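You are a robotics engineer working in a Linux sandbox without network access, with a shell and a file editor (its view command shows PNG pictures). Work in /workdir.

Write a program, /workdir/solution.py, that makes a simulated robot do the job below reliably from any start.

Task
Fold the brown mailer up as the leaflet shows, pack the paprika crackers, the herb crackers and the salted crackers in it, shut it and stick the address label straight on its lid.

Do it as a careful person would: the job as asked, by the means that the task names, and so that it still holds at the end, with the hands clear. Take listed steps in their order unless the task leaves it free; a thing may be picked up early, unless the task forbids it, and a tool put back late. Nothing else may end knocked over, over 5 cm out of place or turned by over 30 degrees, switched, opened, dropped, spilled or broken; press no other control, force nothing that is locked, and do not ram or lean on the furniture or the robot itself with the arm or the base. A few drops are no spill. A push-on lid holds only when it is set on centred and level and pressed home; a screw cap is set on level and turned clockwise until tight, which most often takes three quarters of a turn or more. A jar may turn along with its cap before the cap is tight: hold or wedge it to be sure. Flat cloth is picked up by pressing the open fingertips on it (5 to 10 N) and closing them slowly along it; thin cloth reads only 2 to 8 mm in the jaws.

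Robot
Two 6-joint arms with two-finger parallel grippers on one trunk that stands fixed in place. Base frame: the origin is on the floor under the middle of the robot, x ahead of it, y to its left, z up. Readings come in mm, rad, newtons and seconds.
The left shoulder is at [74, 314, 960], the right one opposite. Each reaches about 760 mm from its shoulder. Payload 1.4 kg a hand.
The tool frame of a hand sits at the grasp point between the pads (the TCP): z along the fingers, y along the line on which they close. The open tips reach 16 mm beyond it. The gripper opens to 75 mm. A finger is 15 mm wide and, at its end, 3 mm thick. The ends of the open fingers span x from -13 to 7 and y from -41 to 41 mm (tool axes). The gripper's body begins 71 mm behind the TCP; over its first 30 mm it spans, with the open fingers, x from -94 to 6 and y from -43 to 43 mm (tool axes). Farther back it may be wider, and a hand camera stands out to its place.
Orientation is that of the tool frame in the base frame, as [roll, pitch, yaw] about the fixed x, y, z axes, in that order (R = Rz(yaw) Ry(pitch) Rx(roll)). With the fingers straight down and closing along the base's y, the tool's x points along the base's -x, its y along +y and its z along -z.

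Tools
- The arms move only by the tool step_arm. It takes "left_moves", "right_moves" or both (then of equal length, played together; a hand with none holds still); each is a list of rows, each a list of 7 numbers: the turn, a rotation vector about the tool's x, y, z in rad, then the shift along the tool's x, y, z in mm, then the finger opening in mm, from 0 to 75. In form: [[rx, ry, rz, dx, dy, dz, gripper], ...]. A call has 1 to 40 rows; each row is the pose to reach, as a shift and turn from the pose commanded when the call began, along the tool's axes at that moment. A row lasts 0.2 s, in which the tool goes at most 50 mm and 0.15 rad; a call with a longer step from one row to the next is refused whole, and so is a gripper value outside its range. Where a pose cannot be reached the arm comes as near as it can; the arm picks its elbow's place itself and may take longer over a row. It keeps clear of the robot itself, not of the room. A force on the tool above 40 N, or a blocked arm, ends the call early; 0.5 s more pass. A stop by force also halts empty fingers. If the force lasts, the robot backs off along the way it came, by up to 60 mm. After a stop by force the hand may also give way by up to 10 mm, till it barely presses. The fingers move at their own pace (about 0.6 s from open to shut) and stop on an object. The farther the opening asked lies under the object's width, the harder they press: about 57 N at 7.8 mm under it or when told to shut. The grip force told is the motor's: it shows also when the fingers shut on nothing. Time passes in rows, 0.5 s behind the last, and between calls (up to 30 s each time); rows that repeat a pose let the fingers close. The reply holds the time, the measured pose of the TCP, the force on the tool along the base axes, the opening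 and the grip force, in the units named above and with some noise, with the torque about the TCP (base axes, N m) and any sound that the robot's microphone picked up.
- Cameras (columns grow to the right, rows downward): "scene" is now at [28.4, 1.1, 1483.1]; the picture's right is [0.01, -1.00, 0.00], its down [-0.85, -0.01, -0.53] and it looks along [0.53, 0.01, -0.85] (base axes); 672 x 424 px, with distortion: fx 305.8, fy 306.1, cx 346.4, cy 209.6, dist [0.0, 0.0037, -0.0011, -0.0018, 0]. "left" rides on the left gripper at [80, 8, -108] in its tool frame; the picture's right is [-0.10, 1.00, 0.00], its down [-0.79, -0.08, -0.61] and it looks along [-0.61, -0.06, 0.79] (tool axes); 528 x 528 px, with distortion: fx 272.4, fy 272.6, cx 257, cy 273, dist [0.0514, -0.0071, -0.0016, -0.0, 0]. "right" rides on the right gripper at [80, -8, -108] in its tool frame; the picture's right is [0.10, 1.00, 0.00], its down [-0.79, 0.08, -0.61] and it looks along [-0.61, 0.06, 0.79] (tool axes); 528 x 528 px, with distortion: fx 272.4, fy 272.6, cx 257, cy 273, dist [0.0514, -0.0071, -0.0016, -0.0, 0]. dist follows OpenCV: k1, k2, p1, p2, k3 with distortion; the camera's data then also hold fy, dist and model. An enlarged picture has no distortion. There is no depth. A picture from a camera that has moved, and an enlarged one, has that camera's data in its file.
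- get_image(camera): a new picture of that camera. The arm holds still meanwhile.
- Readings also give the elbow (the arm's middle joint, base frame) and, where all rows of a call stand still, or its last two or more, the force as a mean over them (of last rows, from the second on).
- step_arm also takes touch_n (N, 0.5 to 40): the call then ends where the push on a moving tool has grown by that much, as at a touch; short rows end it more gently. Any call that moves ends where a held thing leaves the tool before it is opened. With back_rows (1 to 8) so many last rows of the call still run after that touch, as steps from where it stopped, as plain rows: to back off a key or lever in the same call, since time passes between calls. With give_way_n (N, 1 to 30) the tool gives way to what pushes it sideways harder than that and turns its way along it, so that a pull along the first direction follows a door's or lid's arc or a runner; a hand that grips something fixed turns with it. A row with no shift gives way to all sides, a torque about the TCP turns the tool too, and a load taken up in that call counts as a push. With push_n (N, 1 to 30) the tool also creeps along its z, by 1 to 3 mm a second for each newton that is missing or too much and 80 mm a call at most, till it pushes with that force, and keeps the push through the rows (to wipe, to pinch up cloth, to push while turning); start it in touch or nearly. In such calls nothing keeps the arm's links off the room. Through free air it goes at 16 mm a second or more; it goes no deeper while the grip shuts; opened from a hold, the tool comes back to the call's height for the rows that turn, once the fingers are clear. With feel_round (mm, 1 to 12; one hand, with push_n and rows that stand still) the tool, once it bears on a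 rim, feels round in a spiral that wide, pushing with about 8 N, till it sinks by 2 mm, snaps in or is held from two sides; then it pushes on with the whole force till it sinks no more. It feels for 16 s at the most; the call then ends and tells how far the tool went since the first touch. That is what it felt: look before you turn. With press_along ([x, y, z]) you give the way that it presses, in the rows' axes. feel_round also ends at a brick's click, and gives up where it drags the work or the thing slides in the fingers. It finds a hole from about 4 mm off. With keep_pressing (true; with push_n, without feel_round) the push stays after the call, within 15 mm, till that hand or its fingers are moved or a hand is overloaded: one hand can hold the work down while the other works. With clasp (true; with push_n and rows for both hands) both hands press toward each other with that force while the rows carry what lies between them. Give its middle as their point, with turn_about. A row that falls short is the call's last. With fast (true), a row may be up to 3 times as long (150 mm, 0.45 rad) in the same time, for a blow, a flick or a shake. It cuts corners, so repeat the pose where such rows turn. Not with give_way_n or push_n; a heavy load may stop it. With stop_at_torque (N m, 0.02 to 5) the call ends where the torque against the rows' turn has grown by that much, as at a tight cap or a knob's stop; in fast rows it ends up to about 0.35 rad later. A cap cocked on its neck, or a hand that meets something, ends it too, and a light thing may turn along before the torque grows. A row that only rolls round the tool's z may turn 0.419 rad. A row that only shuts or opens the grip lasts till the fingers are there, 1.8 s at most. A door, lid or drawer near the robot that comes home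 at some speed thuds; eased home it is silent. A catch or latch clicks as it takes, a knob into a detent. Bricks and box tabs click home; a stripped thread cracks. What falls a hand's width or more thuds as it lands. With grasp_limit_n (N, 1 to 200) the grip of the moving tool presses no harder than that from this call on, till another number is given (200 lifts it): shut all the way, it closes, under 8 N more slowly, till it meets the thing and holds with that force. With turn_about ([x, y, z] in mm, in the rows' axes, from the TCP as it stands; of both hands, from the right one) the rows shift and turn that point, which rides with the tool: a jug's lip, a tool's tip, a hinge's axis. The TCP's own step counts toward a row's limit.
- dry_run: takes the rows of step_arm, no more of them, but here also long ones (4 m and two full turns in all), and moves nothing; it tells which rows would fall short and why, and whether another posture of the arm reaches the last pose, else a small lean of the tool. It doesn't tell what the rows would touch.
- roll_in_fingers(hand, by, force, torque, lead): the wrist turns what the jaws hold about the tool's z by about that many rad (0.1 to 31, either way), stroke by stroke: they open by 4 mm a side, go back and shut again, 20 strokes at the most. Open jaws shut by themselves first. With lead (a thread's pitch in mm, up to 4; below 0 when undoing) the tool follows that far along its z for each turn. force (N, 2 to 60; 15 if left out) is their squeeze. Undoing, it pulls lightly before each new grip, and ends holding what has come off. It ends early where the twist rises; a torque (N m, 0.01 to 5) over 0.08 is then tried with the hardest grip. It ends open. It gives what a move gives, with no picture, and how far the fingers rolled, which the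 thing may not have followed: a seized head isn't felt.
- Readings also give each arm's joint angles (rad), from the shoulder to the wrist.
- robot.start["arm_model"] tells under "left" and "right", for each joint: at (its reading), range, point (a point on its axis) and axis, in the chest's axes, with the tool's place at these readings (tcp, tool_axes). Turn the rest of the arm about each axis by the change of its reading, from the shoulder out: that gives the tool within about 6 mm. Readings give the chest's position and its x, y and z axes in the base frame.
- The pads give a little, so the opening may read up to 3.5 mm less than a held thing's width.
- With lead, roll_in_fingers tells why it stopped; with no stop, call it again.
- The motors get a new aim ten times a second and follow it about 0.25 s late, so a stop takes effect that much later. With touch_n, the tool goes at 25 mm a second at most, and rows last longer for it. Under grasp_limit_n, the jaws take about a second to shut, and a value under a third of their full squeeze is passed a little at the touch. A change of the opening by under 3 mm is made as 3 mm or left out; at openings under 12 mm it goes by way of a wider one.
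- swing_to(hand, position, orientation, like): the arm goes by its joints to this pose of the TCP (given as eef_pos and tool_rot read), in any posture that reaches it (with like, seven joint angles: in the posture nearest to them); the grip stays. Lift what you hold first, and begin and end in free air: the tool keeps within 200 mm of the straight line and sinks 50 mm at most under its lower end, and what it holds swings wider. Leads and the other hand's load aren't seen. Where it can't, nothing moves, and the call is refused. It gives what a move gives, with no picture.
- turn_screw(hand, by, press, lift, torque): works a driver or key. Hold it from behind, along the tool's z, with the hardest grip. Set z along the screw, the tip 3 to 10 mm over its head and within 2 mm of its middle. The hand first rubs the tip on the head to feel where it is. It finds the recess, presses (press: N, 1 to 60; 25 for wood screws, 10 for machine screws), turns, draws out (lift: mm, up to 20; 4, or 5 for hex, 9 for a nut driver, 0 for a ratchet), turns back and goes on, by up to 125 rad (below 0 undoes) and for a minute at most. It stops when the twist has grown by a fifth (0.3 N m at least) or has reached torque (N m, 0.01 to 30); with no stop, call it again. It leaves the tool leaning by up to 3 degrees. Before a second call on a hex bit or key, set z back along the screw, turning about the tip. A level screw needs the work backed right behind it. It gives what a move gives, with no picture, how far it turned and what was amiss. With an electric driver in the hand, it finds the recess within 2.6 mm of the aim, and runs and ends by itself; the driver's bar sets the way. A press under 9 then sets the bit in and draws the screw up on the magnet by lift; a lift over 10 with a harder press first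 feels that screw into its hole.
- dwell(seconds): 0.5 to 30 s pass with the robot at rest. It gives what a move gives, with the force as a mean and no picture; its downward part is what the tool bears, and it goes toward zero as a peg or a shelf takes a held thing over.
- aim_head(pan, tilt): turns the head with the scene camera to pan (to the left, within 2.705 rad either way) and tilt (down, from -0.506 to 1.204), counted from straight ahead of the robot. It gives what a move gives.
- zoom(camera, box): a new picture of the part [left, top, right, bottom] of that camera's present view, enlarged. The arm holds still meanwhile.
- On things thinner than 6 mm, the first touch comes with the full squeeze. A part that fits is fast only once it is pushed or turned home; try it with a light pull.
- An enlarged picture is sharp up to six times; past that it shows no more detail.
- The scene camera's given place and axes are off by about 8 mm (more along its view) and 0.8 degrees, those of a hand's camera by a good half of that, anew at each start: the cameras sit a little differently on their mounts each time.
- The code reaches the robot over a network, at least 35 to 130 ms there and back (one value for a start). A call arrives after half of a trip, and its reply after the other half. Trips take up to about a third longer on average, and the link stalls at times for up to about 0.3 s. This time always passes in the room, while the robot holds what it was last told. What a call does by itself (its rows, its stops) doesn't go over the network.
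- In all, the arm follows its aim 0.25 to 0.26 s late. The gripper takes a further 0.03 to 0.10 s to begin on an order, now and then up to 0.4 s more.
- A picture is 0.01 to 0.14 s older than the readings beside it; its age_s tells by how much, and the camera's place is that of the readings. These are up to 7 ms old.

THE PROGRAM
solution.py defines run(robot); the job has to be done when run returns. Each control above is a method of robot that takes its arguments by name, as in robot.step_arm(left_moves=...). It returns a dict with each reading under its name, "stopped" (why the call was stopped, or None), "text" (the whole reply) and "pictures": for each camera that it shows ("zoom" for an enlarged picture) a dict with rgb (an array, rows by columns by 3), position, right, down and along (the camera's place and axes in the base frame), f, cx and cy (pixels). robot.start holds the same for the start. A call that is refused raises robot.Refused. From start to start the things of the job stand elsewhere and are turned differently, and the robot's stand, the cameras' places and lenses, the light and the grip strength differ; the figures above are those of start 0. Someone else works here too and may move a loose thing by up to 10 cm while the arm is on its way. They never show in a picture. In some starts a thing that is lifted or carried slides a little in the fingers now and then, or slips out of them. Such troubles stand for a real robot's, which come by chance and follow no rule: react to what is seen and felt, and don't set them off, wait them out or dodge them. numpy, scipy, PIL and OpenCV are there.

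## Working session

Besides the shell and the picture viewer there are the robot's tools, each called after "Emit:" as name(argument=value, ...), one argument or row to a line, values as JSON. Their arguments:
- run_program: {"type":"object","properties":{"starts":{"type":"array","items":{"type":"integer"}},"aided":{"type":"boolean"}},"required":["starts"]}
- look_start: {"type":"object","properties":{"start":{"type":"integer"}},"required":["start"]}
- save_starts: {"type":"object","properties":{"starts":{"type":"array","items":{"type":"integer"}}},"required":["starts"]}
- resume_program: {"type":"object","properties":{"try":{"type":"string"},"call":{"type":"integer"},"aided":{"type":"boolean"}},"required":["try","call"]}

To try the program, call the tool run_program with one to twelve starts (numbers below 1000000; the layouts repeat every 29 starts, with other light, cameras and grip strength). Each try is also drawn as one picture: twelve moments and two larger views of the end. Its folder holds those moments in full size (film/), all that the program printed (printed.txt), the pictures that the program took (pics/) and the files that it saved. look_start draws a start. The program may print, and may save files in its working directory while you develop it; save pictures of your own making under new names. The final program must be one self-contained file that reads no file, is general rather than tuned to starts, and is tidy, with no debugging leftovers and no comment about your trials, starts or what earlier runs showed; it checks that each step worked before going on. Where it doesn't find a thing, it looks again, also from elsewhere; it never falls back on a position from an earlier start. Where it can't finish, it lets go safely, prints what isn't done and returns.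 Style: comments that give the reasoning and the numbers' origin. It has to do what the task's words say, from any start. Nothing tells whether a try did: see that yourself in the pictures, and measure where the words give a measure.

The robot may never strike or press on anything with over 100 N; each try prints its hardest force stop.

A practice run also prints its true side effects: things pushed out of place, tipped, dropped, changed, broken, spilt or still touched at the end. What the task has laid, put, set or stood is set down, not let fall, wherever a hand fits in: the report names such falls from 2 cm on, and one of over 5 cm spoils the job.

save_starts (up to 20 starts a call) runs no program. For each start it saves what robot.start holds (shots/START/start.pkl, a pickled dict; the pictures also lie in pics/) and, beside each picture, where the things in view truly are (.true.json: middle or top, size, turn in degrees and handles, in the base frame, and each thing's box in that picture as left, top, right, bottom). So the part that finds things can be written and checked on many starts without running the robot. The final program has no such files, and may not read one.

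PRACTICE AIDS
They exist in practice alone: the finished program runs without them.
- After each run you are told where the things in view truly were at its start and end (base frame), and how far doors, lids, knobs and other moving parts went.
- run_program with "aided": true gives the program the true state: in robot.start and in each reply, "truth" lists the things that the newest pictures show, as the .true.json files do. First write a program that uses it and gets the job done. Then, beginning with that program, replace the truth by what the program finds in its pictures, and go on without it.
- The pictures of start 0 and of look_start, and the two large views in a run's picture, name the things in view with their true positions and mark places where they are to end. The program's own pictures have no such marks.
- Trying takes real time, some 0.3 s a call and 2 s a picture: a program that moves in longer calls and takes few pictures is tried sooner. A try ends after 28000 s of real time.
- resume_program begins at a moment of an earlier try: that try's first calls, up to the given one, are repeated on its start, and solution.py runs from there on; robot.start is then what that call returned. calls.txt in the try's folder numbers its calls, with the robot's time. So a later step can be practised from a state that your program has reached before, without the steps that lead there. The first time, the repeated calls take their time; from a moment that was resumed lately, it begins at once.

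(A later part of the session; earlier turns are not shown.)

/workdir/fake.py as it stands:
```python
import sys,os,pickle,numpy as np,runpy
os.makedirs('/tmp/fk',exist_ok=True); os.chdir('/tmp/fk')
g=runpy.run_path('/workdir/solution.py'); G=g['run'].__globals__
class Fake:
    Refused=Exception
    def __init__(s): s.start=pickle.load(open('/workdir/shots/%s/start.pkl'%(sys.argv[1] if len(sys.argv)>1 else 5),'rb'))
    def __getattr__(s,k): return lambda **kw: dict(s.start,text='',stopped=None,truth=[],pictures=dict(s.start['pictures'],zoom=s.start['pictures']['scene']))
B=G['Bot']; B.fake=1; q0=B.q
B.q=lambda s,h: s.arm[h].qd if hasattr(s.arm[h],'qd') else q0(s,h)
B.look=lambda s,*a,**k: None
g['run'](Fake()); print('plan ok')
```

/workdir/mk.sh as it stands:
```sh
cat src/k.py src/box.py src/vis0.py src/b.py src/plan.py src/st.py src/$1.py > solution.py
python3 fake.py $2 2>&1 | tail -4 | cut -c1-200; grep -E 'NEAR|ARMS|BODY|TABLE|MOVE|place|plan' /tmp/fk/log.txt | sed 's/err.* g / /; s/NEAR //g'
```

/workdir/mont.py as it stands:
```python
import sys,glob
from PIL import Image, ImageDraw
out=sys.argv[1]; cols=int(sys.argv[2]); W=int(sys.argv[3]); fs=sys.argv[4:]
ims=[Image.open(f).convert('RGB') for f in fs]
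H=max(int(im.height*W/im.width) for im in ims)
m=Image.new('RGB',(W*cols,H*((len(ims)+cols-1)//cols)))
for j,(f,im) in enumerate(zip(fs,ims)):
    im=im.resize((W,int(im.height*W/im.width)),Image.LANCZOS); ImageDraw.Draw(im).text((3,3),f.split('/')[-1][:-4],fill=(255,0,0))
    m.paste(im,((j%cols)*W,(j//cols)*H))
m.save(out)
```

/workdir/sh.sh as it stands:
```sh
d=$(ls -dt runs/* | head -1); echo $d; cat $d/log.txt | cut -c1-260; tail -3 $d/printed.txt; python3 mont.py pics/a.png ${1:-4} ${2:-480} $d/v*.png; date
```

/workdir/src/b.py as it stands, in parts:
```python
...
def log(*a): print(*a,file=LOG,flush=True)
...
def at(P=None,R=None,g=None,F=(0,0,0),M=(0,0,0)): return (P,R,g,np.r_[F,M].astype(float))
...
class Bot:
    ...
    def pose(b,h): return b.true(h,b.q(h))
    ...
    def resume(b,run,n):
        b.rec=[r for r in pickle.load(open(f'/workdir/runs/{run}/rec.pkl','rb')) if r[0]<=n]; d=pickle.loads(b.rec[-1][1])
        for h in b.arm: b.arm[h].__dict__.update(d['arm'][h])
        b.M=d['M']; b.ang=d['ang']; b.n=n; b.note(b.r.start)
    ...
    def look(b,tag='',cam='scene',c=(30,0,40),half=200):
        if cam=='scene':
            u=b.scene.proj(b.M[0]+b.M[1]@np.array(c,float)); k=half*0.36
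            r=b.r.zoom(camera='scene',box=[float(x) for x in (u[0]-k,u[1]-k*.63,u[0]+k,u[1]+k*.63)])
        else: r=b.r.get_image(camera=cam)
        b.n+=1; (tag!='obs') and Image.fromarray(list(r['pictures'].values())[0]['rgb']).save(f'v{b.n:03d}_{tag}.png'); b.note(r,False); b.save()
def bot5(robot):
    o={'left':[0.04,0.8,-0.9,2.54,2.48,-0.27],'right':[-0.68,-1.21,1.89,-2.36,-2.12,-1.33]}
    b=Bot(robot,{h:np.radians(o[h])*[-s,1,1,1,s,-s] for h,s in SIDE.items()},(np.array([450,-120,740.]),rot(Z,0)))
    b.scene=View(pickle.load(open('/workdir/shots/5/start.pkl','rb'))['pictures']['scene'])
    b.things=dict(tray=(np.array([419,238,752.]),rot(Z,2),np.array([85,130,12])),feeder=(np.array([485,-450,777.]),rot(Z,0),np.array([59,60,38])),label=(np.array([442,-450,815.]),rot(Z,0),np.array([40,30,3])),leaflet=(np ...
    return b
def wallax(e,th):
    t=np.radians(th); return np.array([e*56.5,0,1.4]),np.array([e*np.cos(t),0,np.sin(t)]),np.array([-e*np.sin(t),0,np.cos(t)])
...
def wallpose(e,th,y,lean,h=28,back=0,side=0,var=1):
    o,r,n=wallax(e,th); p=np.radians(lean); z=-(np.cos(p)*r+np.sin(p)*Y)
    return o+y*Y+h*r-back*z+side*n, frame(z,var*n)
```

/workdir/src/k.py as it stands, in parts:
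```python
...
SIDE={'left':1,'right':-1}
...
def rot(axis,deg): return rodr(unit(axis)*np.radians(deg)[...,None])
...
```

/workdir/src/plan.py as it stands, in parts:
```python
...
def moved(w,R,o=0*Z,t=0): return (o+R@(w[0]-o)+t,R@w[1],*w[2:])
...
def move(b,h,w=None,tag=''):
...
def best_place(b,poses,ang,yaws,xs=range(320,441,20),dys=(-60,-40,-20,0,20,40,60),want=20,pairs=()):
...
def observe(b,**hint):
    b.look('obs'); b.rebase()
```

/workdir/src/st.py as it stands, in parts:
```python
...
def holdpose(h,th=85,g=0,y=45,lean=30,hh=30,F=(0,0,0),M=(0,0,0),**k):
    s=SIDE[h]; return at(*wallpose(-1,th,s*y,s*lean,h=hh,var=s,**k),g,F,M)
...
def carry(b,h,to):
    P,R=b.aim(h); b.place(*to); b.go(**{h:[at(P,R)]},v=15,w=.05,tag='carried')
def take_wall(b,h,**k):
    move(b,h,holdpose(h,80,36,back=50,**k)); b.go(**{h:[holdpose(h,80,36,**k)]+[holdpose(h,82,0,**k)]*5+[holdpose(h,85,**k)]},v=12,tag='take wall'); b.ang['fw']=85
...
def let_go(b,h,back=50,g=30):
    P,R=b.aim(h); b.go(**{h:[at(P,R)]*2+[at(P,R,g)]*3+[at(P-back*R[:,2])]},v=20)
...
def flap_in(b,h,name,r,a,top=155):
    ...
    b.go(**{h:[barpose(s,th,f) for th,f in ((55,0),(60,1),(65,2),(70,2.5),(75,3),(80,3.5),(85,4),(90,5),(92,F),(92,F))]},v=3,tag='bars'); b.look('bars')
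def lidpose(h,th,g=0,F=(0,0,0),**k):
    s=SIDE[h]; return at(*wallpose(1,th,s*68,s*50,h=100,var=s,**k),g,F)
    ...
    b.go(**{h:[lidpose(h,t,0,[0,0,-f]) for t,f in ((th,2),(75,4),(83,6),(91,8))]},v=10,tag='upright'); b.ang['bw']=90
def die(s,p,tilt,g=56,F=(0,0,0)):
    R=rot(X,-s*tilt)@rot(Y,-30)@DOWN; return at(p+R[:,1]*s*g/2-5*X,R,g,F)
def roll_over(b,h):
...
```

Emit:
resume_program(
  try="033_start5",
  call=62,
  aided=true,
)

```text
start 5: the program crashed; ended at 221 s after 44 calls; force stops 0; side effects: none; picture: runs/044_start5/film.png
truly, at the start (base frame, mm): brown mailer middle [450.0, -120.0, 741.0], turned -90.0 degrees; paprika crackers middle [415.0, 313.0, 753.0], turned -174.0 degrees; brown mailer inside top [454.0, -120.0, 743.0], turned -90.0 degrees; herb crackers middle [419.0, 238.0, 753.0], turned 179.0 degrees; salted crackers middle [422.0, 163.0, 753.0], turned -175.0 degrees; address label middle [442.0, -450.0, 815.0], turned -90.0 degrees; brown mailer right front ear middle [366.0, -240.0, 741.0], turned to -0.0 degrees (shut 90.0, open 0.0); brown mailer front wall middle [365.0, -120.0, 741.0], turned to 0.0 degrees (shut 90.0, open 0.0); brown mailer right outer wall middle [450.0, -248.0, 741.0], turned to -0.0 degrees (shut 90.0, open 0.0); brown mailer right wall top middle [450.0, -280.0, 741.0], turned to 0.0 degrees (shut 90.0, open 0.0); brown mailer right inner wall middle [450.0, -312.0, 741.0], turned to 0.0 degrees (shut 90.0, open 0.0); brown mailer left front ear middle [366.0, 0.0, 741.0], turned to -0.0 degrees (shut 90.0, open 0.0); brown mailer right back ear middle [534.0, -240.0, 741.0], turned to 0.0 degrees (shut 90.0, open 0.0); brown mailer back wall middle [536.0, -120.0,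 741.0], turned to -0.0 degrees (shut 90.0, open 0.0); brown mailer left outer wall middle [450.0, 8.0, 741.0], turned to -0.0 degrees (shut 90.0, open 0.0); brown mailer left wall top middle [450.0, 40.0, 741.0], turned to 0.0 degrees (shut 90.0, open 0.0)
truly, at the end (base frame, mm): brown mailer middle [340.0, -129.0, 741.0], turned -89.0 degrees; paprika crackers middle [415.0, 313.0, 753.0], turned -175.0 degrees; brown mailer inside top [344.0, -129.0, 743.0], turned -89.0 degrees; herb crackers middle [419.0, 238.0, 753.0], turned 178.0 degrees; salted crackers middle [447.0, 159.0, 753.0], turned 176.0 degrees; address label middle [442.0, -450.0, 815.0], turned -90.0 degrees; brown mailer left inner wall middle [338.0, 51.0, 787.0], turned to 1.3 degrees (shut 90.0, open 0.0); brown mailer right front ear middle [304.0, -233.0, 773.0], turned to 71.5 degrees (shut 90.0, open 0.0); brown mailer left wall top middle [338.0, 23.0, 771.0], turned to 1.2 degrees (shut 90.0, open 0.0); brown mailer front wall middle [279.0, -130.0, 770.0], turned to 80.6 degrees (shut 90.0, open 0.0); brown mailer right outer wall middle [342.0, -257.0, 742.0], turned to 0.4 degrees (shut 90.0, open 0.0); brown mailer left outer wall middle [339.0, -5.0, 755.0], turned to 28.2 degrees (shut 90.0, open 0.0); brown mailer right wall top middle [343.0, -289.0, 742.0], turned to 1.1 degrees (shut 90.0, open 0.0); brown mailer left front ear middle [301.0, -27.0, 773.0], turned to 71.6 degrees (shut 90.0, open 0.0); brown mailer left back ear middle [388.0, -29.0, 778.0], turned to 78.0 degrees (shut 90.0, open 0.0); brown mailer right back ear middle [413.0, -248.0, 765.0], turned to -0.9 degrees (shut 90.0, open 0.0)
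truly, parts that move: brown mailer right front ear turns from 90 (shut) to 0 (open) degrees: -0 at the start, -5.1 to 142.2 on the way, 71.5 at the end; brown mailer front wall turns from 90 (shut) to 0 (open) degrees: 0 at the start, 0 to 87.7 on the way, 80.6 at the end; brown mailer right outer wall turns from 90 (shut) to 0 (open) degrees: -0 at the start, -0 to 2.3 on the way, 0.4 at the end; brown mailer right wall top turns from 90 (shut) to 0 (open) degrees: 0 at the start, 0 to 3.4 on the way, 1.1 at the end; brown mailer right inner wall turns from 90 (shut) to 0 (open) degrees: 0 at the start, 0 to 2.8 on the way, 2.8 at the end; brown mailer left front ear turns from 90 (shut) to 0 (open) degrees: -0 at the start, -1.1 to 142 on the way, 71.6 at the end; brown mailer right back ear turns from 90 (shut) to 0 (open) degrees: 0 at the start, -1 to 0 on the way, -0.9 at the end; brown mailer back wall turns from 90 (shut) to 0 (open) degrees: -0 at the start, -0 to 71.7 on the way, 59.7 at the end
Traceback (most recent call last):
  File "solution.py", line 429, in run
    move(b,'left'); move(b,'right'); observe(b); first_side(b)
                                                 ~~~~~~~~~~^^^
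  File "solution.py", line 426, in first_side
    take_lid(b,'right'); observe(b); roll_over(b,'left')
    ~~~~~~~~^^^^^^^^^^^
  File "solution.py", line 407, in take_lid
    th=b.ang['bw']; move(b,h,lidpose(h,th,50,back=90)); b.go(**{h:[lidpose(h,th,50)]},v=20); b.go(**{h:[lidpose(h,th,0)]*5},tag='lid')
                    ~~~~^^^^^^^^^^^^^^^^^^^^^^^^^^^^^^
  File "solution.py", line 281, in move
    a=b.arm[h]; s=a.s; q0=a.qd+a.off; q1=parkq(s) if w is None else b.solve(h,np.asarray(w[0],float),w[1])+a.off; g=a.g if w is None or w[2] is None else w[2]
                                                                    ~~~~~~~^^^^^^^^^^^^^^^^^^^^^^^^^^^^^^^
  File "solution.py", line 147, in solve
    if sl<0.01: raise RuntimeError(f'unreachable {h} {P} {np.degrees(q)}')
                ^^^^^^^^^^^^^^^^^^^^^^^^^^^^^^^^^^^^^^^^^^^^^^^^^^^^^^^^^^
RuntimeError: unreachable right [ 136.1 -136.9  137.7] [-15.7  80.7 -67.2 120.2  39.8  71.1]
```

```bash
cd /workdir && bash sh.sh 2 672 | grep -v ^route | tail -n +9
```

```text
69 bear t=118 l err [ 3.5 -1.3  1.4] [-0.3 -0.9  0.2] F [ 2 -2 10] M [-5 -8  0] g 2.5
        box [12  3  1] yaw 0 tilt 0 bw=67 fw=84 l=-1 lbe=1 lfe=-1 rfe=-5
70 rebase [ 372. -131.  740.] 0.0
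73 top t=133 r err [-0.2  0.8 -2.1] [-0.1  0.7 -0. ] F [-1 -1  1] M [4 0 1] g 0.0
        box [0 0 2] yaw 0 tilt 0 bw=67 fw=83 l=-1 lfe=-1 rbe=-1 rfe=-5 rlw=1 rwt=1
74 away t=135 r err [ 1.2  0.2 -0.8] [-0.7  0.1  0.1] F [ 0  0 -1] M [ 0 -1 -2] g 0.0
        box [0 0 2] yaw 0 tilt 0 fw=83 lfe=-1 rbe=-1 rfe=-5 rlw=1 rwt=1
75 rebase [ 372. -131.  740.] 0.0
78 top t=151 r err [ 1.5 -3.4 -2. ] [-0.6 -0.1  0.2] F [ 2 -1 -1] M [-6  0  0] g 0.0
        box [0 0 2] yaw 0 tilt 0 bw=67 fw=83 lfe=-1 rbe=-1 rfe=142 rwt=1
79 away t=153 r err [-2.8  1.1 -0.4] [-0.2  0.9 -0.1] F [ 2 -1  0] M [-2 -3  7] g 0.0
        box [0 0 2] yaw 0 tilt 0 fw=83 lfe=-1 rbe=-1 rfe=72 rlw=1 rwt=1
83 rebase [ 371. -131.  740.] 0.0
85 take wall t=170 r err [-0.4  0.2 -1.1] [-0.3  0.1 -0. ] F [-1  0  0] M [ 5 -3 -3] g 2.3
        box [1 4 2] yaw 0 tilt 0 bw=67 fw=84 l=-1 lfe=-1 rbe=-1 rfe=72 rlw=1 rwt=1
place [ 340. -131.    0.] gap2=22 gap5=3 gap7=23 gap8=4 ik8=142
86 carried t=172 r err [ 0.3 -1.8  0.7] [-0.3  0.1  0.1] F [ 2  1 -1] M [-5 -3 -3] g 2.3
        box [2 1 3] yaw 0 tilt 2 bw=66 fw=82 l=-1 lfe=-1 rbe=-1 rfe=72 rlw=1 rwt=1
87 bear t=173 r err [-4.7 -4.2 -2.7] [-0.9  0.7 -0.5] F [ 1 -2  5] M [ 47 -11 -11] g 2.3
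        box [-2 -1  2] yaw -1 tilt 0 bw=66 fw=84 l=-1 lfe=-1 rbe=-1 rfe=72 rlw=1 rwt=1
88 rebase [ 338. -132.  740.] -1.0
91 top t=186 l err [-0.4  1.2 -0.5] [ 0.4  0.1 -0.4] F [-1  2  1] M [0 1 2] g 0.0
        box [-1  0  1] yaw 0 tilt 0 bw=59 fw=85 l=-1 lbe=154 lfe=-1 rfe=72
92 away t=188 l err [ 1.9 -1.7  2.9] [-0.5 -0.5 -0.4] F [ 2 -1 -1] M [-1  2  1] g 0.0
        box [-1  0  2] yaw 0 tilt 0 fw=85 lbe=78 lfe=-1 rfe=72 rwt=1
93 rebase [ 337. -132.  740.] 0.0
96 top t=203 l err [ 5.1 -0.1  2.9] [-0.2 -0.6  0.2] F [2 0 0] M [ 1 -1  0] g 0.0
        box [0 0 2] yaw 0 tilt 0 bw=59 fw=85 lbe=78 lfe=142 rfe=72 rwt=1
97 away t=205 l err [ 1.6 -1.4  2.9] [-0.3 -0.5 -0. ] F [ 1 -1 -1] M [0 2 3] g 0.0
        box [0 0 1] yaw 0 tilt 0 fw=85 lbe=78 lfe=72 rfe=72 rwt=1
99 roll t=210 r err [-2.8 -3.7 -0.7] [-1.1  0.5 -0. ] F [-1  0  0] M [-12  -3  -2] g 2.3
        box [ 2 -2 23] yaw 0 tilt 9 bw=60 fw=84 rbe=-1 rfe=72 riw=3 row=2 rwt=3
100 under t=211 l err [ 2.8 -2.5  1.8] [-0.5 -0.1 -0.3] F [0 0 1] M [ 0  4 -3] g 0.0
        box [ 2 -2 24] yaw 0 tilt 9 bw=60 fw=84 lbe=78 lfe=72 rfe=72 row=2 rwt=3
101 35 t=213 l err [ 1.4  1.3 -3.6] [ 0.7 -0.2  0.4] F [ 0  0 -2] M [-1 -6 -1] g 0.0
101 35 t=213 r err [-2.  -1.6 -2.3] [-0.8  0.8 -0.1] F [0 0 4] M [ 26 -27  -2] g 2.3
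        box [4 3 2] yaw 0 tilt 0 bw=60 fw=84 lbe=78 lfe=72 liw=11 low=26 lwt=12 rfe=72 row=1 rwt=1
102 90 t=215 l err [2.7 3.4 1.1] [-0.  -0.2  0.1] F [-1  2  1] M [-3 -1 -5] g 0.0
        box [4 2 1] yaw 0 tilt 0 fw=85 lbe=86 lfe=88 liw=6 low=83 lwt=7 rfe=72 row=1 rwt=1
103 back t=217 l err [ 1.6 -0.4  1.3] [-0.5 -0.6  0.2] F [ 0 -1 -1] M [ 2 -2  5] g 0.0
        box [4 2 1] yaw 0 tilt 0 bw=60 fw=85 lbe=78 lfe=78 liw=1 low=38 lwt=1 rfe=72 row=1 rwt=1
106 rebase [ 340. -129.  740.] 1.0
    if sl<0.01: raise RuntimeError(f'unreachable {h} {P} {np.degrees(q)}')
                ^^^^^^^^^^^^^^^^^^^^^^^^^^^^^^^^^^^^^^^^^^^^^^^^^^^^^^^^^^
RuntimeError: unreachable right [ 136.1 -136.9  137.7] [-15.7  80.7 -67.2 120.2  39.8  71.1]
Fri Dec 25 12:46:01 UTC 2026Traceback (most recent call last):
  File "/workdir/mont.py", line 4, in <module>
    ims=[Image.open(f).convert('RGB') for f in fs]
         ~~~~~~~~~~^^^
    fp = builtins.open(filename, "rb")
FileNotFoundError: [Errno 2] No such file or directory: 'runs/044_start5/v*.png'
```

View /workdir/pics/a.png

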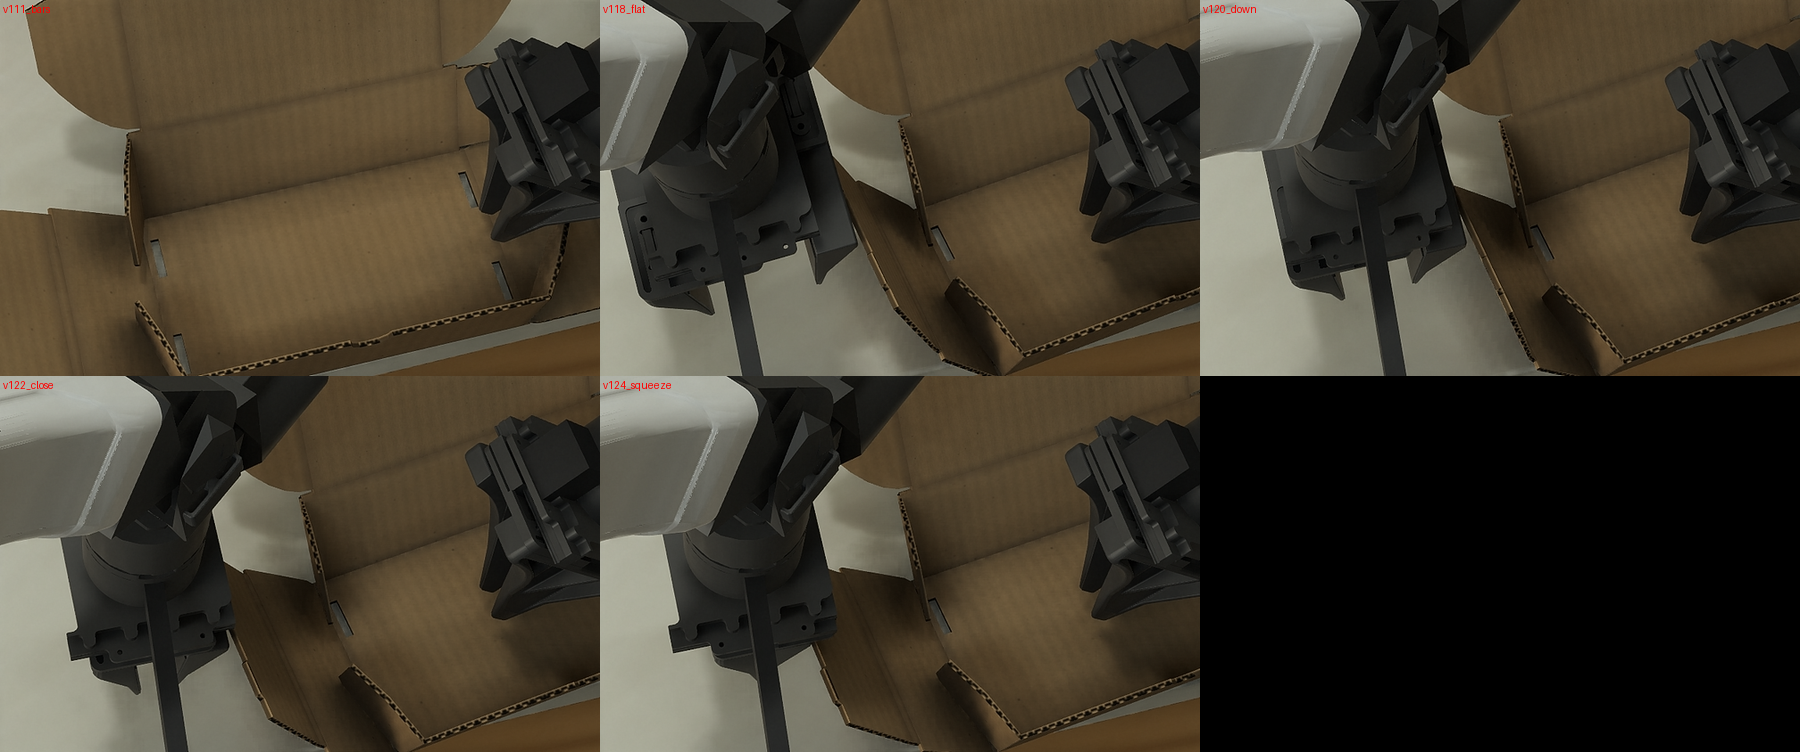

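```bash
cd /workdir && grep route runs/044_start5/log.txt | head -1; grep route runs/043_start5/log.txt | head -1; sed -n 70,76p runs/044_start5/calls.txt; ls runs/044_start5/film;  python3 mont.py pics/a.png 2 900 runs/044_start5/film/03* runs/044_start5/film/04*
```

```text
route 133 -60/20/-40:15 -60/20/-40:10 -60/35/-20:4 -80/35/-20:7 -100/55/0:9 -120/55/-20:10 -120/55/-20:11 -120/55/-20:12 -140/55/-40:11 -140/55/-40:11 -140/55/-40:10 -140/55/-40:10 -140/55/-40:13 -140/55/-40:18
route 132 -80/20/-40:11 -60/20/-40:11 -60/35/-20:4 -80/35/-20:7 -100/55/0:9 -120/55/-20:10 -120/55/-20:11 -120/55/-20:12 -140/55/-40:11 -140/55/-40:11 -140/55/-40:10 -140/55/-40:10 -140/55/-40:13 -140/55/-40:19
70 117.7 s zoom
71 125.8 s step_arm
72 127.4 s step_arm
73 133.2 s step_arm
74 135.2 s step_arm
75 135.3 s zoom
76 145.3 s step_arm
00_102s.png
01_111s.png
02_118s.png
03_133s.png
04_145s.png
05_153s.png
06_163s.png
07_172s.png
08_181s.png
09_208s.png
10_221s.png
11_221s.png
```

View /workdir/pics/a.png

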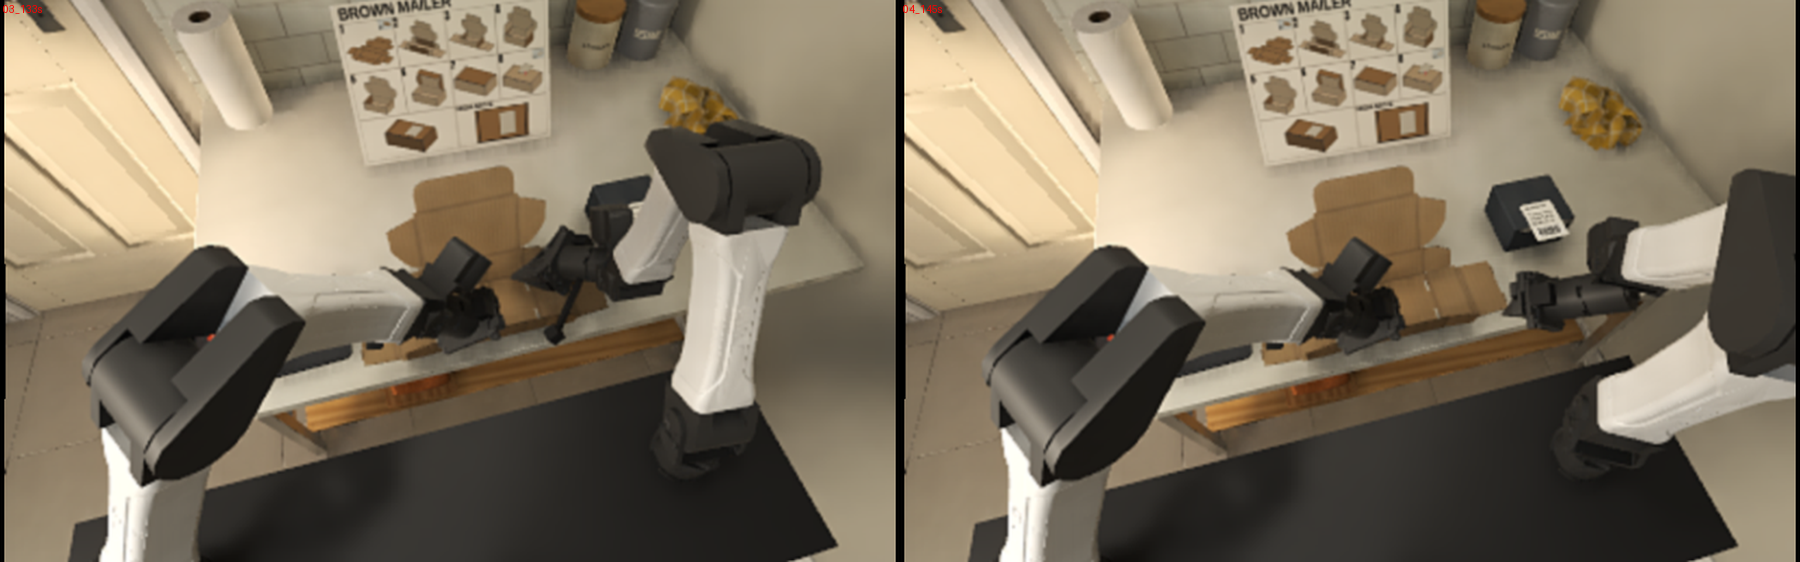

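```bash
cd /workdir && cp src/st.py /tmp/st_keep.py && cat > src/e16.py <<'E'
def run(robot):
    b=bot5(robot); b.resume('044_start5',70); log(b.ang)
    go=b.go
    def slow(right,**k):
        for w in right[:3]:
            go(right=[w],v=12,tag='s'); log(w[0],b.pose('right')[0]); b.look('s',c=(60,-120,30),half=100); b.look('h',cam='right')
        if len(right)>3: raise SystemExit
    b.go=slow
    flap_in(b,'right','rbe',74.5,133)
E
bash mk.sh e16; cat /tmp/fk/log.txt | cut -c1-200
```

```text
72 s t=0 r  75.0 r:rbe 4@4
73 s t=0 r  75.0 r:rbe -3@3 r:rlw 4@3
74 s t=0 r  75.0 r:rbe -3@0 r:rlw 6@0
75 s t=0 r  75.0 r:rbe -2@0
{'fw': 83.5, 'bw': 67.4, 'riw': 0.4, 'rfe': -5.1, 'rwt': 0.6, 'row': 0.3, 'rlw': 1.4, 'rbe': -1.0, 'l': -0.7, 'tf': -0.0, 'lfe': -1.0, 'low': 0.4, 'lwt': -0.1, 'lbe': 1.2, 'liw': 0.0, 'llw': 0.5}
route 133 -60/20/-40:15 -60/20/-40:10 -60/35/-20:4 -80/35/-20:7 -100/55/0:9 -120/55/-20:10 -120/55/-20:11 -120/55/-20:12 -140/55/-40:11 -140/55/-40:11 -140/55/-40:10 -140/55/-40:10 -140/55/-40:13 -140
72 s t=0 r err [0. 0. 0.] [0. 0. 0.] F [0 0 0] M [-3 -1 -3] g 75.0 NEAR r:rbe 4@4
[  85.6 -133.    15. ] [  85.6 -133.    15. ]
73 s t=0 r err [0. 0. 0.] [0. 0. 0.] F [0 0 0] M [-3 -1 -3] g 75.0 NEAR r:rbe -3@3 NEAR r:rlw 4@3
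[  68.  -133.    16.1] [  68.  -133.    16.1]
74 s t=0 r err [0. 0. 0.] [0. 0. 0.] F [0 0 0] M [-3 -1 -3] g 75.0 NEAR r:rbe -3@0 NEAR r:rlw 6@0
[  52.7 -131.5   22.5] [  52.7 -131.5   22.5]
75 s t=0 r err [0. 0. 0.] [0. 0. 0.] F [0 0 0] M [-3 -1 -3] g 75.0 NEAR r:rbe -2@0
[  39.4 -123.2   28. ] [  39.4 -123.2   28. ]
```

Emit:
resume_program(
  try="044_start5",
  call=70,
  aided=true,
)

```text
start 5: the program ran to its end; ended at 133 s after 13 calls; force stops 0; side effects: mailer front is still touched; picture: runs/045_start5/film.png
truly, at the start (base frame, mm): brown mailer middle [450.0, -120.0, 741.0], turned -90.0 degrees; paprika crackers middle [415.0, 313.0, 753.0], turned -174.0 degrees; brown mailer inside top [454.0, -120.0, 743.0], turned -90.0 degrees; herb crackers middle [419.0, 238.0, 753.0], turned 179.0 degrees; salted crackers middle [422.0, 163.0, 753.0], turned -175.0 degrees; address label middle [442.0, -450.0, 815.0], turned -90.0 degrees; brown mailer right front ear middle [366.0, -240.0, 741.0], turned to -0.0 degrees (shut 90.0, open 0.0); brown mailer front wall middle [365.0, -120.0, 741.0], turned to 0.0 degrees (shut 90.0, open 0.0); brown mailer right outer wall middle [450.0, -248.0, 741.0], turned to -0.0 degrees (shut 90.0, open 0.0); brown mailer right wall top middle [450.0, -280.0, 741.0], turned to 0.0 degrees (shut 90.0, open 0.0); brown mailer right inner wall middle [450.0, -312.0, 741.0], turned to 0.0 degrees (shut 90.0, open 0.0); brown mailer left front ear middle [366.0, 0.0, 741.0], turned to -0.0 degrees (shut 90.0, open 0.0); brown mailer right back ear middle [534.0, -240.0, 741.0], turned to 0.0 degrees (shut 90.0, open 0.0); brown mailer back wall middle [536.0, -120.0, 741.0], turned to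 -0.0 degrees (shut 90.0, open 0.0); brown mailer left outer wall middle [450.0, 8.0, 741.0], turned to -0.0 degrees (shut 90.0, open 0.0); brown mailer left wall top middle [450.0, 40.0, 741.0], turned to 0.0 degrees (shut 90.0, open 0.0)
truly, at the end (base frame, mm): brown mailer middle [372.0, -131.0, 742.0], turned -90.0 degrees; paprika crackers middle [415.0, 313.0, 753.0], turned -175.0 degrees; brown mailer inside top [376.0, -131.0, 743.0], turned -90.0 degrees; herb crackers middle [419.0, 238.0, 753.0], turned 178.0 degrees; salted crackers middle [447.0, 159.0, 753.0], turned 176.0 degrees; address label middle [442.0, -450.0, 815.0], turned -90.0 degrees; brown mailer right back ear middle [440.0, -250.0, 767.0], turned to -1.0 degrees (shut 90.0, open 0.0); brown mailer front wall middle [312.0, -131.0, 770.0], turned to 83.2 degrees (shut 90.0, open 0.0); brown mailer right outer wall middle [373.0, -258.0, 742.0], turned to 0.2 degrees (shut 90.0, open 0.0); brown mailer right wall top middle [373.0, -291.0, 742.0], turned to 0.6 degrees (shut 90.0, open 0.0); brown mailer left front ear middle [311.0, -11.0, 769.0], turned to -1.0 degrees (shut 90.0, open 0.0); brown mailer right inner wall middle [373.0, -322.0, 742.0], turned to 0.4 degrees (shut 90.0, open 0.0); brown mailer right lid wing middle [473.0, -238.0, 847.0], turned to 1.3 degrees (shut 90.0, open 0.0); brown mailer right front ear middle [311.0, -251.0, 769.0], turned to -5.1 degrees (shut 90.0, open 0.0); brown mailer left outer wall middle [371.0, -3.0, 742.0], turned to 0.3 degrees (shut 90.0, open 0.0); brown mailer left wall top middle [371.0, 29.0, 742.0], turned to -0.1 degrees (shut 90.0, open 0.0)
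truly, parts that move: brown mailer right front ear turns from 90 (shut) to 0 (open) degrees: -0 at the start, -5.1 to -0 on the way, -5.1 at the end; brown mailer front wall turns from 90 (shut) to 0 (open) degrees: 0 at the start, 0 to 83.6 on the way, 83.2 at the end; brown mailer right outer wall turns from 90 (shut) to 0 (open) degrees: -0 at the start, -0 to 0.3 on the way, 0.2 at the end; brown mailer right wall top turns from 90 (shut) to 0 (open) degrees: 0 at the start, 0 to 0.6 on the way, 0.6 at the end; brown mailer right inner wall turns from 90 (shut) to 0 (open) degrees: 0 at the start, 0 to 0.4 on the way, 0.4 at the end; brown mailer left front ear turns from 90 (shut) to 0 (open) degrees: -0 at the start, -1 to -0 on the way, -1 at the end; brown mailer right back ear turns from 90 (shut) to 0 (open) degrees: 0 at the start, -1 to 0 on the way, -1 at the end; brown mailer back wall turns from 90 (shut) to 0 (open) degrees: -0 at the start, -0 to 71.7 on the way, 67.4 at the end
```

```bash
cd /workdir && bash sh.sh 4 450 | grep -v ^route
```

```text
runs/045_start5
        box [0 0 1] yaw 0 tilt 0 bw=67 fw=84 l=-1 lbe=1 lfe=-1 rfe=-5
{'fw': 83.5, 'bw': 67.4, 'riw': 0.4, 'rfe': -5.1, 'rwt': 0.6, 'row': 0.3, 'rlw': 1.4, 'rbe': -1.0, 'l': -0.7, 'tf': -0.0, 'lfe': -1.0, 'low': 0.4, 'lwt': -0.1, 'lbe': 1.2, 'liw': 0.0, 'llw': 0.5}
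72 s t=126 r err [  4.8 -18.1  13.6] [-2.8 -0.2 -1.8] F [ 1 -3 10] M [-87 -64 -33] g 0.0
        box [0 0 2] yaw 0 tilt 0 bw=67 fw=83 lfe=-1 rbe=-1 rlw=1 rwt=1
[  85.6 -133.    15. ] [  90.3 -151.1   28.6]
75 s t=128 r err [ -4.5 -28.2  41.3] [-5.8  2.6 -3.2] F [-7 -7 16] M [-137 -140 -103] g 0.0
        box [0 0 2] yaw 0 tilt 0 bw=67 fw=83 lfe=-1 rbe=-1 rlw=1 rwt=1
[  68.  -133.    16.1] [  63.5 -161.2   57.4]
78 s t=130 r err [ 17.3 -25.9  17.8] [-4.7 -3.4 -1.9] F [-1 -6 10] M [-85 -83 -59] g 0.0
        box [0 0 2] yaw 0 tilt 0 bw=67 fw=83 lfe=-1 rbe=-1 rlw=1 rwt=1
[  52.7 -131.5   22.5] [  70.  -157.4   40.2]
81 s t=132 r err [ 0.4 -1.1  2.9] [-0.7 -0.2  0.2] F [-1  0  0] M [-4 -1 -6] g 0.0
        box [0 0 2] yaw 0 tilt 0 fw=83 lfe=-1 rbe=-1 rfe=-5 rlw=1 rwt=1
[  39.4 -123.2   28. ] [  39.8 -124.3   30.9]
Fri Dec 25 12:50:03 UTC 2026
```

View /workdir/pics/a.png

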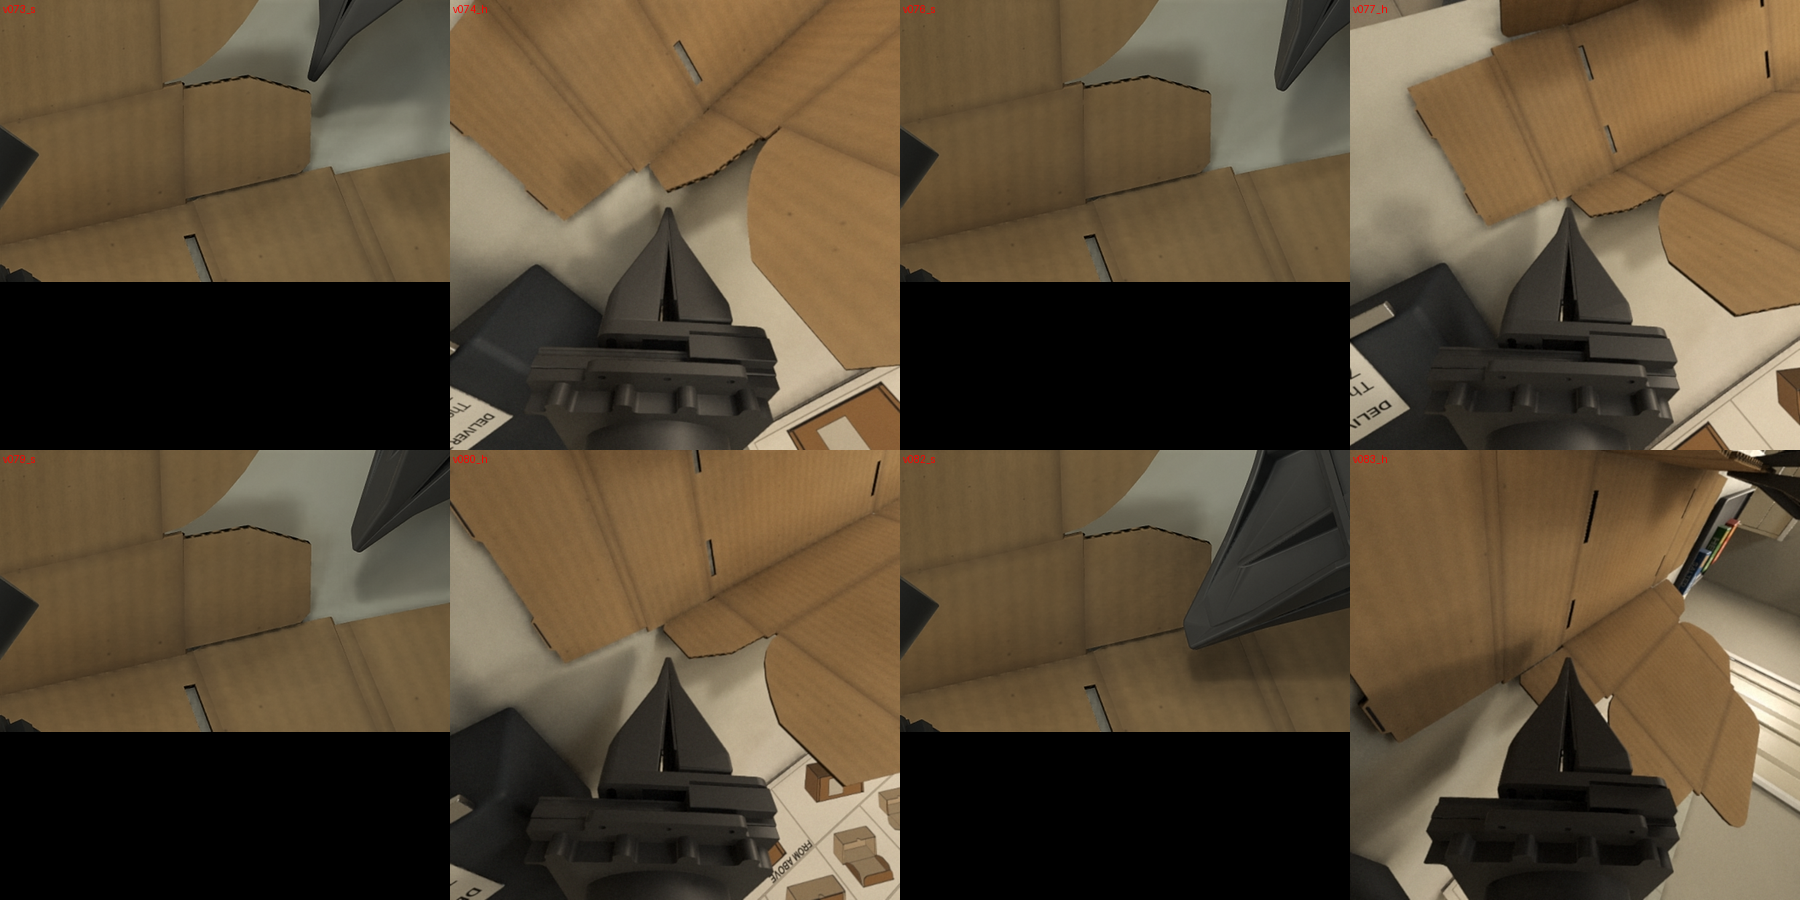

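```bash
cd /workdir && python3 - <<'E'
s=open('src/st.py').read()
a=s.index("def lidpose"); z=s.index("def die(")
s=s[:a]+"""def lidpose(h,th,g=0,F=(0,0,0),back=0):
    s=SIDE[h]; P,R=wallpose(1,th,s*72,s*62,h=105,var=s); R=rot(Y,-max(0,78-th))@R; return at(P-back*R[:,2],R,g,F)
def take_lid(b,h):
    th=b.ang['bw']; move(b,h,lidpose(h,th,70,back=90)); b.go(**{h:[lidpose(h,th,70)]},v=20); b.go(**{h:[lidpose(h,th,0)]*5},tag='lid')
    w=lidpose(h,th); o=wallax(1,max(th,78)); o=w[0]-105*o[1]; o[1]=0
    b.go(**{h:[moved(at(*w[:3],[0,0,-f]),rot(Y,-k*(91-max(th,78))),o,wallax(1,0)[0]-o) for k,f in ((.3,2),(.6,4),(1,6),(1,8))]},v=5,tag='upright'); b.ang['bw']=90
"""+s[z:]
open('src/st.py','w').write(s)
s=open('src/b.py').read()
s=s.replace("np.array([59,60,38])","np.array([70,75,45])")
open('src/b.py','w').write(s)
E
cat > src/e16.py <<'E'
def run(robot):
    b=bot5(robot); b.resume('044_start5',106)
    take_lid(b,'right'); observe(b); roll_over(b,'left')
E
bash mk.sh e16
```

```text
  File "/workdir/solution.py", line 147, in solve
    if sl<0.01: raise RuntimeError(f'unreachable {h} {P} {np.degrees(q)}')
                ^^^^^^^^^^^^^^^^^^^^^^^^^^^^^^^^^^^^^^^^^^^^^^^^^^^^^^^^^^
RuntimeError: unreachable right [ 118.3 -151.5  133.4] [-21.1  65.5 -29.5  96.6  51.4  53.8]
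```

```bash
cd /workdir && cat > src/e16.py <<'E'
def run(robot):
    b=bot5(robot); b.resume('044_start5',106)
    take_wall(b,'right'); P=lambda y,z: np.array([0,y,z])
    poses=[('right',lidpose('right',62,70,back=90)),('right',lidpose('right',62,70)),('right',lidpose('right',90)),('right',holdpose('right')),('left',die(1,P(65,30),0,37)),('left',die(1,P(215,65),35)),('left',die(1,P(98,103),35))]
    carry(b,'right',best_place(b,poses,b.ang,range(-40,1,5),pairs=[(2,4),(2,6)])); b.go(right=[holdpose('right',90)]); let_go(b,'right'); observe(b)
    take_lid(b,'right'); observe(b); roll_over(b,'left')
E
bash mk.sh e16
```

```text
plan ok
108 take wall t=0 r  75.0 r:fw -4@10
place [360. -69.  -5.] way=7 gap0=7 ik0=11 gap5=74
109 carried t=0 r  75.0 r:fw -4@2 r:rfe -3@1
110  t=0 r  75.0 r:fw -5@0
111  t=0 r  75.0 r:fw -5@0
114 lid t=0 r  75.0 r:l -3@0 r:rlw -10@0
115 upright t=0 r  75.0 r:l -2@0 r:rlw -10@0
MOVE left  gap 3
117  t=0 l  75.0 l:liw 2@2
118 90 t=0 l  75.0 l:liw -0@4
120 flat t=0 l  75.0 l:lfe -0@4
121 down t=0 l  75.0 l:lfe -3@1 l:lbe 3@5
122 close t=0 l  75.0 l:lfe -2@0 l:lbe 3@0
123 squeeze t=0 l  75.0 l:lfe 3@0 l:lbe 5@0
```

Emit:
resume_program(
  try="044_start5",
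  call=106,
  aided=true,
)

```text
start 5: the program ran to its end; ended at 262 s after 23 calls; force stops 0; side effects: mailer lid is still touched; mailer right dust is still touched; mailer left side is still touched; mailer left roll is still touched; mailer left inner is still touched; picture: runs/046_start5/film.png
truly, at the start (base frame, mm): brown mailer middle [450.0, -120.0, 741.0], turned -90.0 degrees; paprika crackers middle [415.0, 313.0, 753.0], turned -174.0 degrees; brown mailer inside top [454.0, -120.0, 743.0], turned -90.0 degrees; herb crackers middle [419.0, 238.0, 753.0], turned 179.0 degrees; salted crackers middle [422.0, 163.0, 753.0], turned -175.0 degrees; address label middle [442.0, -450.0, 815.0], turned -90.0 degrees; brown mailer right front ear middle [366.0, -240.0, 741.0], turned to -0.0 degrees (shut 90.0, open 0.0); brown mailer front wall middle [365.0, -120.0, 741.0], turned to 0.0 degrees (shut 90.0, open 0.0); brown mailer right outer wall middle [450.0, -248.0, 741.0], turned to -0.0 degrees (shut 90.0, open 0.0); brown mailer right wall top middle [450.0, -280.0, 741.0], turned to 0.0 degrees (shut 90.0, open 0.0); brown mailer right inner wall middle [450.0, -312.0, 741.0], turned to 0.0 degrees (shut 90.0, open 0.0); brown mailer left front ear middle [366.0, 0.0, 741.0], turned to -0.0 degrees (shut 90.0, open 0.0); brown mailer right back ear middle [534.0, -240.0, 741.0], turned to 0.0 degrees (shut 90.0, open 0.0); brown mailer back wall middle [536.0, -120.0, 741.0], turned to -0.0 degrees (shut 90.0, open 0.0); brown mailer left outer wall middle [450.0, 8.0, 741.0], turned to -0.0 degrees (shut 90.0, open 0.0); brown mailer left wall top middle [450.0, 40.0, 741.0], turned to 0.0 degrees (shut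 90.0, open 0.0)
truly, at the end (base frame, mm): brown mailer middle [366.0, -68.0, 741.0], turned -96.0 degrees; paprika crackers middle [415.0, 313.0, 753.0], turned -175.0 degrees; brown mailer inside top [370.0, -68.0, 743.0], turned -96.0 degrees; herb crackers middle [419.0, 238.0, 753.0], turned 178.0 degrees; salted crackers middle [447.0, 159.0, 753.0], turned 176.0 degrees; address label middle [442.0, -450.0, 815.0], turned -90.0 degrees; brown mailer left wall top middle [380.0, 55.0, 797.0], turned to 41.1 degrees (shut 90.0, open 0.0); brown mailer right lid wing middle [410.0, -182.0, 855.0], turned to -1.3 degrees (shut 90.0, open 0.0); brown mailer left inner wall middle [379.0, 49.0, 828.0], turned to -5.0 degrees (shut 90.0, open 0.0); brown mailer left outer wall middle [378.0, 43.0, 768.0], turned to 63.5 degrees (shut 90.0, open 0.0); brown mailer left front ear middle [332.0, 38.0, 777.0], turned to 76.5 degrees (shut 90.0, open 0.0); brown mailer left back ear middle [408.0, 24.0, 769.0], turned to 87.3 degrees (shut 90.0, open 0.0); brown mailer right back ear middle [409.0, -193.0, 769.0], turned to -0.9 degrees (shut 90.0, open 0.0); brown mailer left lid wing middle [434.0, 34.0, 855.0], turned to 0.4 degrees (shut 90.0, open 0.0); brown mailer lid middle [422.0, -74.0, 854.0], turned to 1.4 degrees (shut 90.0, open 0.0); brown mailer back wall middle [422.0, -74.0, 771.0], turned to 89.4 degrees (shut 90.0, open 0.0)
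truly, parts that move: brown mailer right front ear turns from 90 (shut) to 0 (open) degrees: -0 at the start, -5.1 to 142.2 on the way, 71.4 at the end; brown mailer front wall turns from 90 (shut) to 0 (open) degrees: 0 at the start, 0 to 87.9 on the way, 72.9 at the end; brown mailer right outer wall turns from 90 (shut) to 0 (open) degrees: -0 at the start, -0 to 2.3 on the way, 0.6 at the end; brown mailer right wall top turns from 90 (shut) to 0 (open) degrees: 0 at the start, 0 to 3.4 on the way, 1.1 at the end; brown mailer right inner wall turns from 90 (shut) to 0 (open) degrees: 0 at the start, 0 to 2.9 on the way, 1.2 at the end; brown mailer left front ear turns from 90 (shut) to 0 (open) degrees: -0 at the start, -1.1 to 142 on the way, 76.5 at the end; brown mailer right back ear turns from 90 (shut) to 0 (open) degrees: 0 at the start, -1 to 0 on the way, -0.9 at the end; brown mailer back wall turns from 90 (shut) to 0 (open) degrees: -0 at the start, -0 to 89.4 on the way, 89.4 at the end
```

```bash
cd /workdir && bash sh.sh 2 672 | grep -v ^route
```

```text
runs/046_start5
        box [0 0 1] yaw 1 tilt 0 fw=81 lbe=78 lfe=72 liw=1 low=28 lwt=1 rbe=-1 rfe=72 riw=1 rwt=1
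108 take wall t=226 r err [-0.7 -0.7 -0.2] [-0.4  0.3  0.1] F [-3  0  1] M [-9 -7 -5] g 2.5
        box [1 2 2] yaw 2 tilt 0 bw=60 fw=84 lbe=78 lfe=72 liw=1 low=27 lwt=1 rbe=-1 rfe=72 riw=1 rwt=1
place [360. -69.  -5.] way=7 gap0=7 ik0=11 gap5=74
109 carried t=228 r err [ 1.  -0.4  0.2] [-0.4  0.  -0. ] F [ 0 -2  2] M [-6 -4 -2] g 2.5
        box [3 2 2] yaw -5 tilt 0 bw=60 fw=84 lbe=78 lfe=71 liw=1 low=26 lwt=1 rbe=-1 rfe=72 riw=1 rwt=1
112 rebase [364. -64. 740.] -4.0
115 lid t=242 r err [-3.6  1.1  2.5] [ 1.2  2.2 -0.2] F [-1 -1  1] M [-11  15   3] g 2.3
        box [17  4  3] yaw -5 tilt 1 bw=68 l=8 lbe=78 lfe=70 liw=1 low=28 lwt=1 rbe=-1 rfe=71 rlw=-2 row=1
116 upright t=245 r err [-2.2 -1.  -9.5] [-1.   1.7 -0.4] F [2 0 5] M [ 18   2 -14] g 2.3
        box [-4  2  1] yaw -6 tilt 0 bw=87 l=3 lbe=78 lfe=70 liw=1 low=28 lwt=1 rbe=-1 rfe=71 rlw=-1
117 rebase [360. -62. 740.] -6.0
MOVE left  gap 7
120 90 t=252 l err [ 2.   3.5 -0.8] [ 0.7 -0.3  0.7] F [-1  1  0] M [ 2 -3 -2] g 56.4
        box [ 0 -2  1] yaw -5 tilt 0 bw=87 l=3 lbe=84 lfe=75 liw=2 low=51 lwt=3 rbe=-1 rfe=71 rlw=-1
121 60 t=254 l err [-5.1  4.7 -7.3] [ 1.1  1.1 -0. ] F [-1  1  0] M [ 2  2 -7] g 56.4
        box [ 0 -2  2] yaw -5 tilt 0 bw=87 fw=73 l=3 lbe=87 lfe=83 liw=1 low=71 lwt=1 rbe=-1 rfe=71 rlw=-1
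122 flat t=256 l err [-6.9 19.5 -1.1] [3.9 1.4 0.4] F [-3  5 10] M [18 21  2] g 56.6
        box [ 0 -2  1] yaw -5 tilt 0 bw=87 fw=73 l=3 lbe=86 lfe=78 liw=10 low=60 lwt=11 rbe=-1 rfe=71 rlw=-1
124 down t=258 l err [-7.8 42.6 -2.3] [9.1 1.7 1.6] F [-3  6  5] M [ 7 -7  0] g 35.9
        box [ 0 -2  1] yaw -5 tilt 0 bw=87 l=3 lbe=81 lfe=67 liw=10 low=34 lwt=52 rbe=-1 rfe=71 rlw=-1
126 close t=260 l err [-7.8 38.4  0.6] [8.  1.3 1.6] F [-1  4  5] M [ 4 17  5] g 17.9
        box [ 0 -3  1] yaw -5 tilt 0 bw=87 l=3 lbe=82 lfe=60 liw=2 low=37 lwt=58 rbe=-1 rlw=-1 row=1
128 squeeze t=262 l err [-3.6 20.9 17.4] [4.8 0.6 0.3] F [-8  6 18] M [-11  11  -1] g 5.5
        box [ 7 -5  1] yaw -6 tilt 0 bw=89 l=1 lbe=87 lfe=76 liw=-5 low=63 lwt=41 rbe=-1 rfe=71 rlw=-1 row=1
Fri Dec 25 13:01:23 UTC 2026
```

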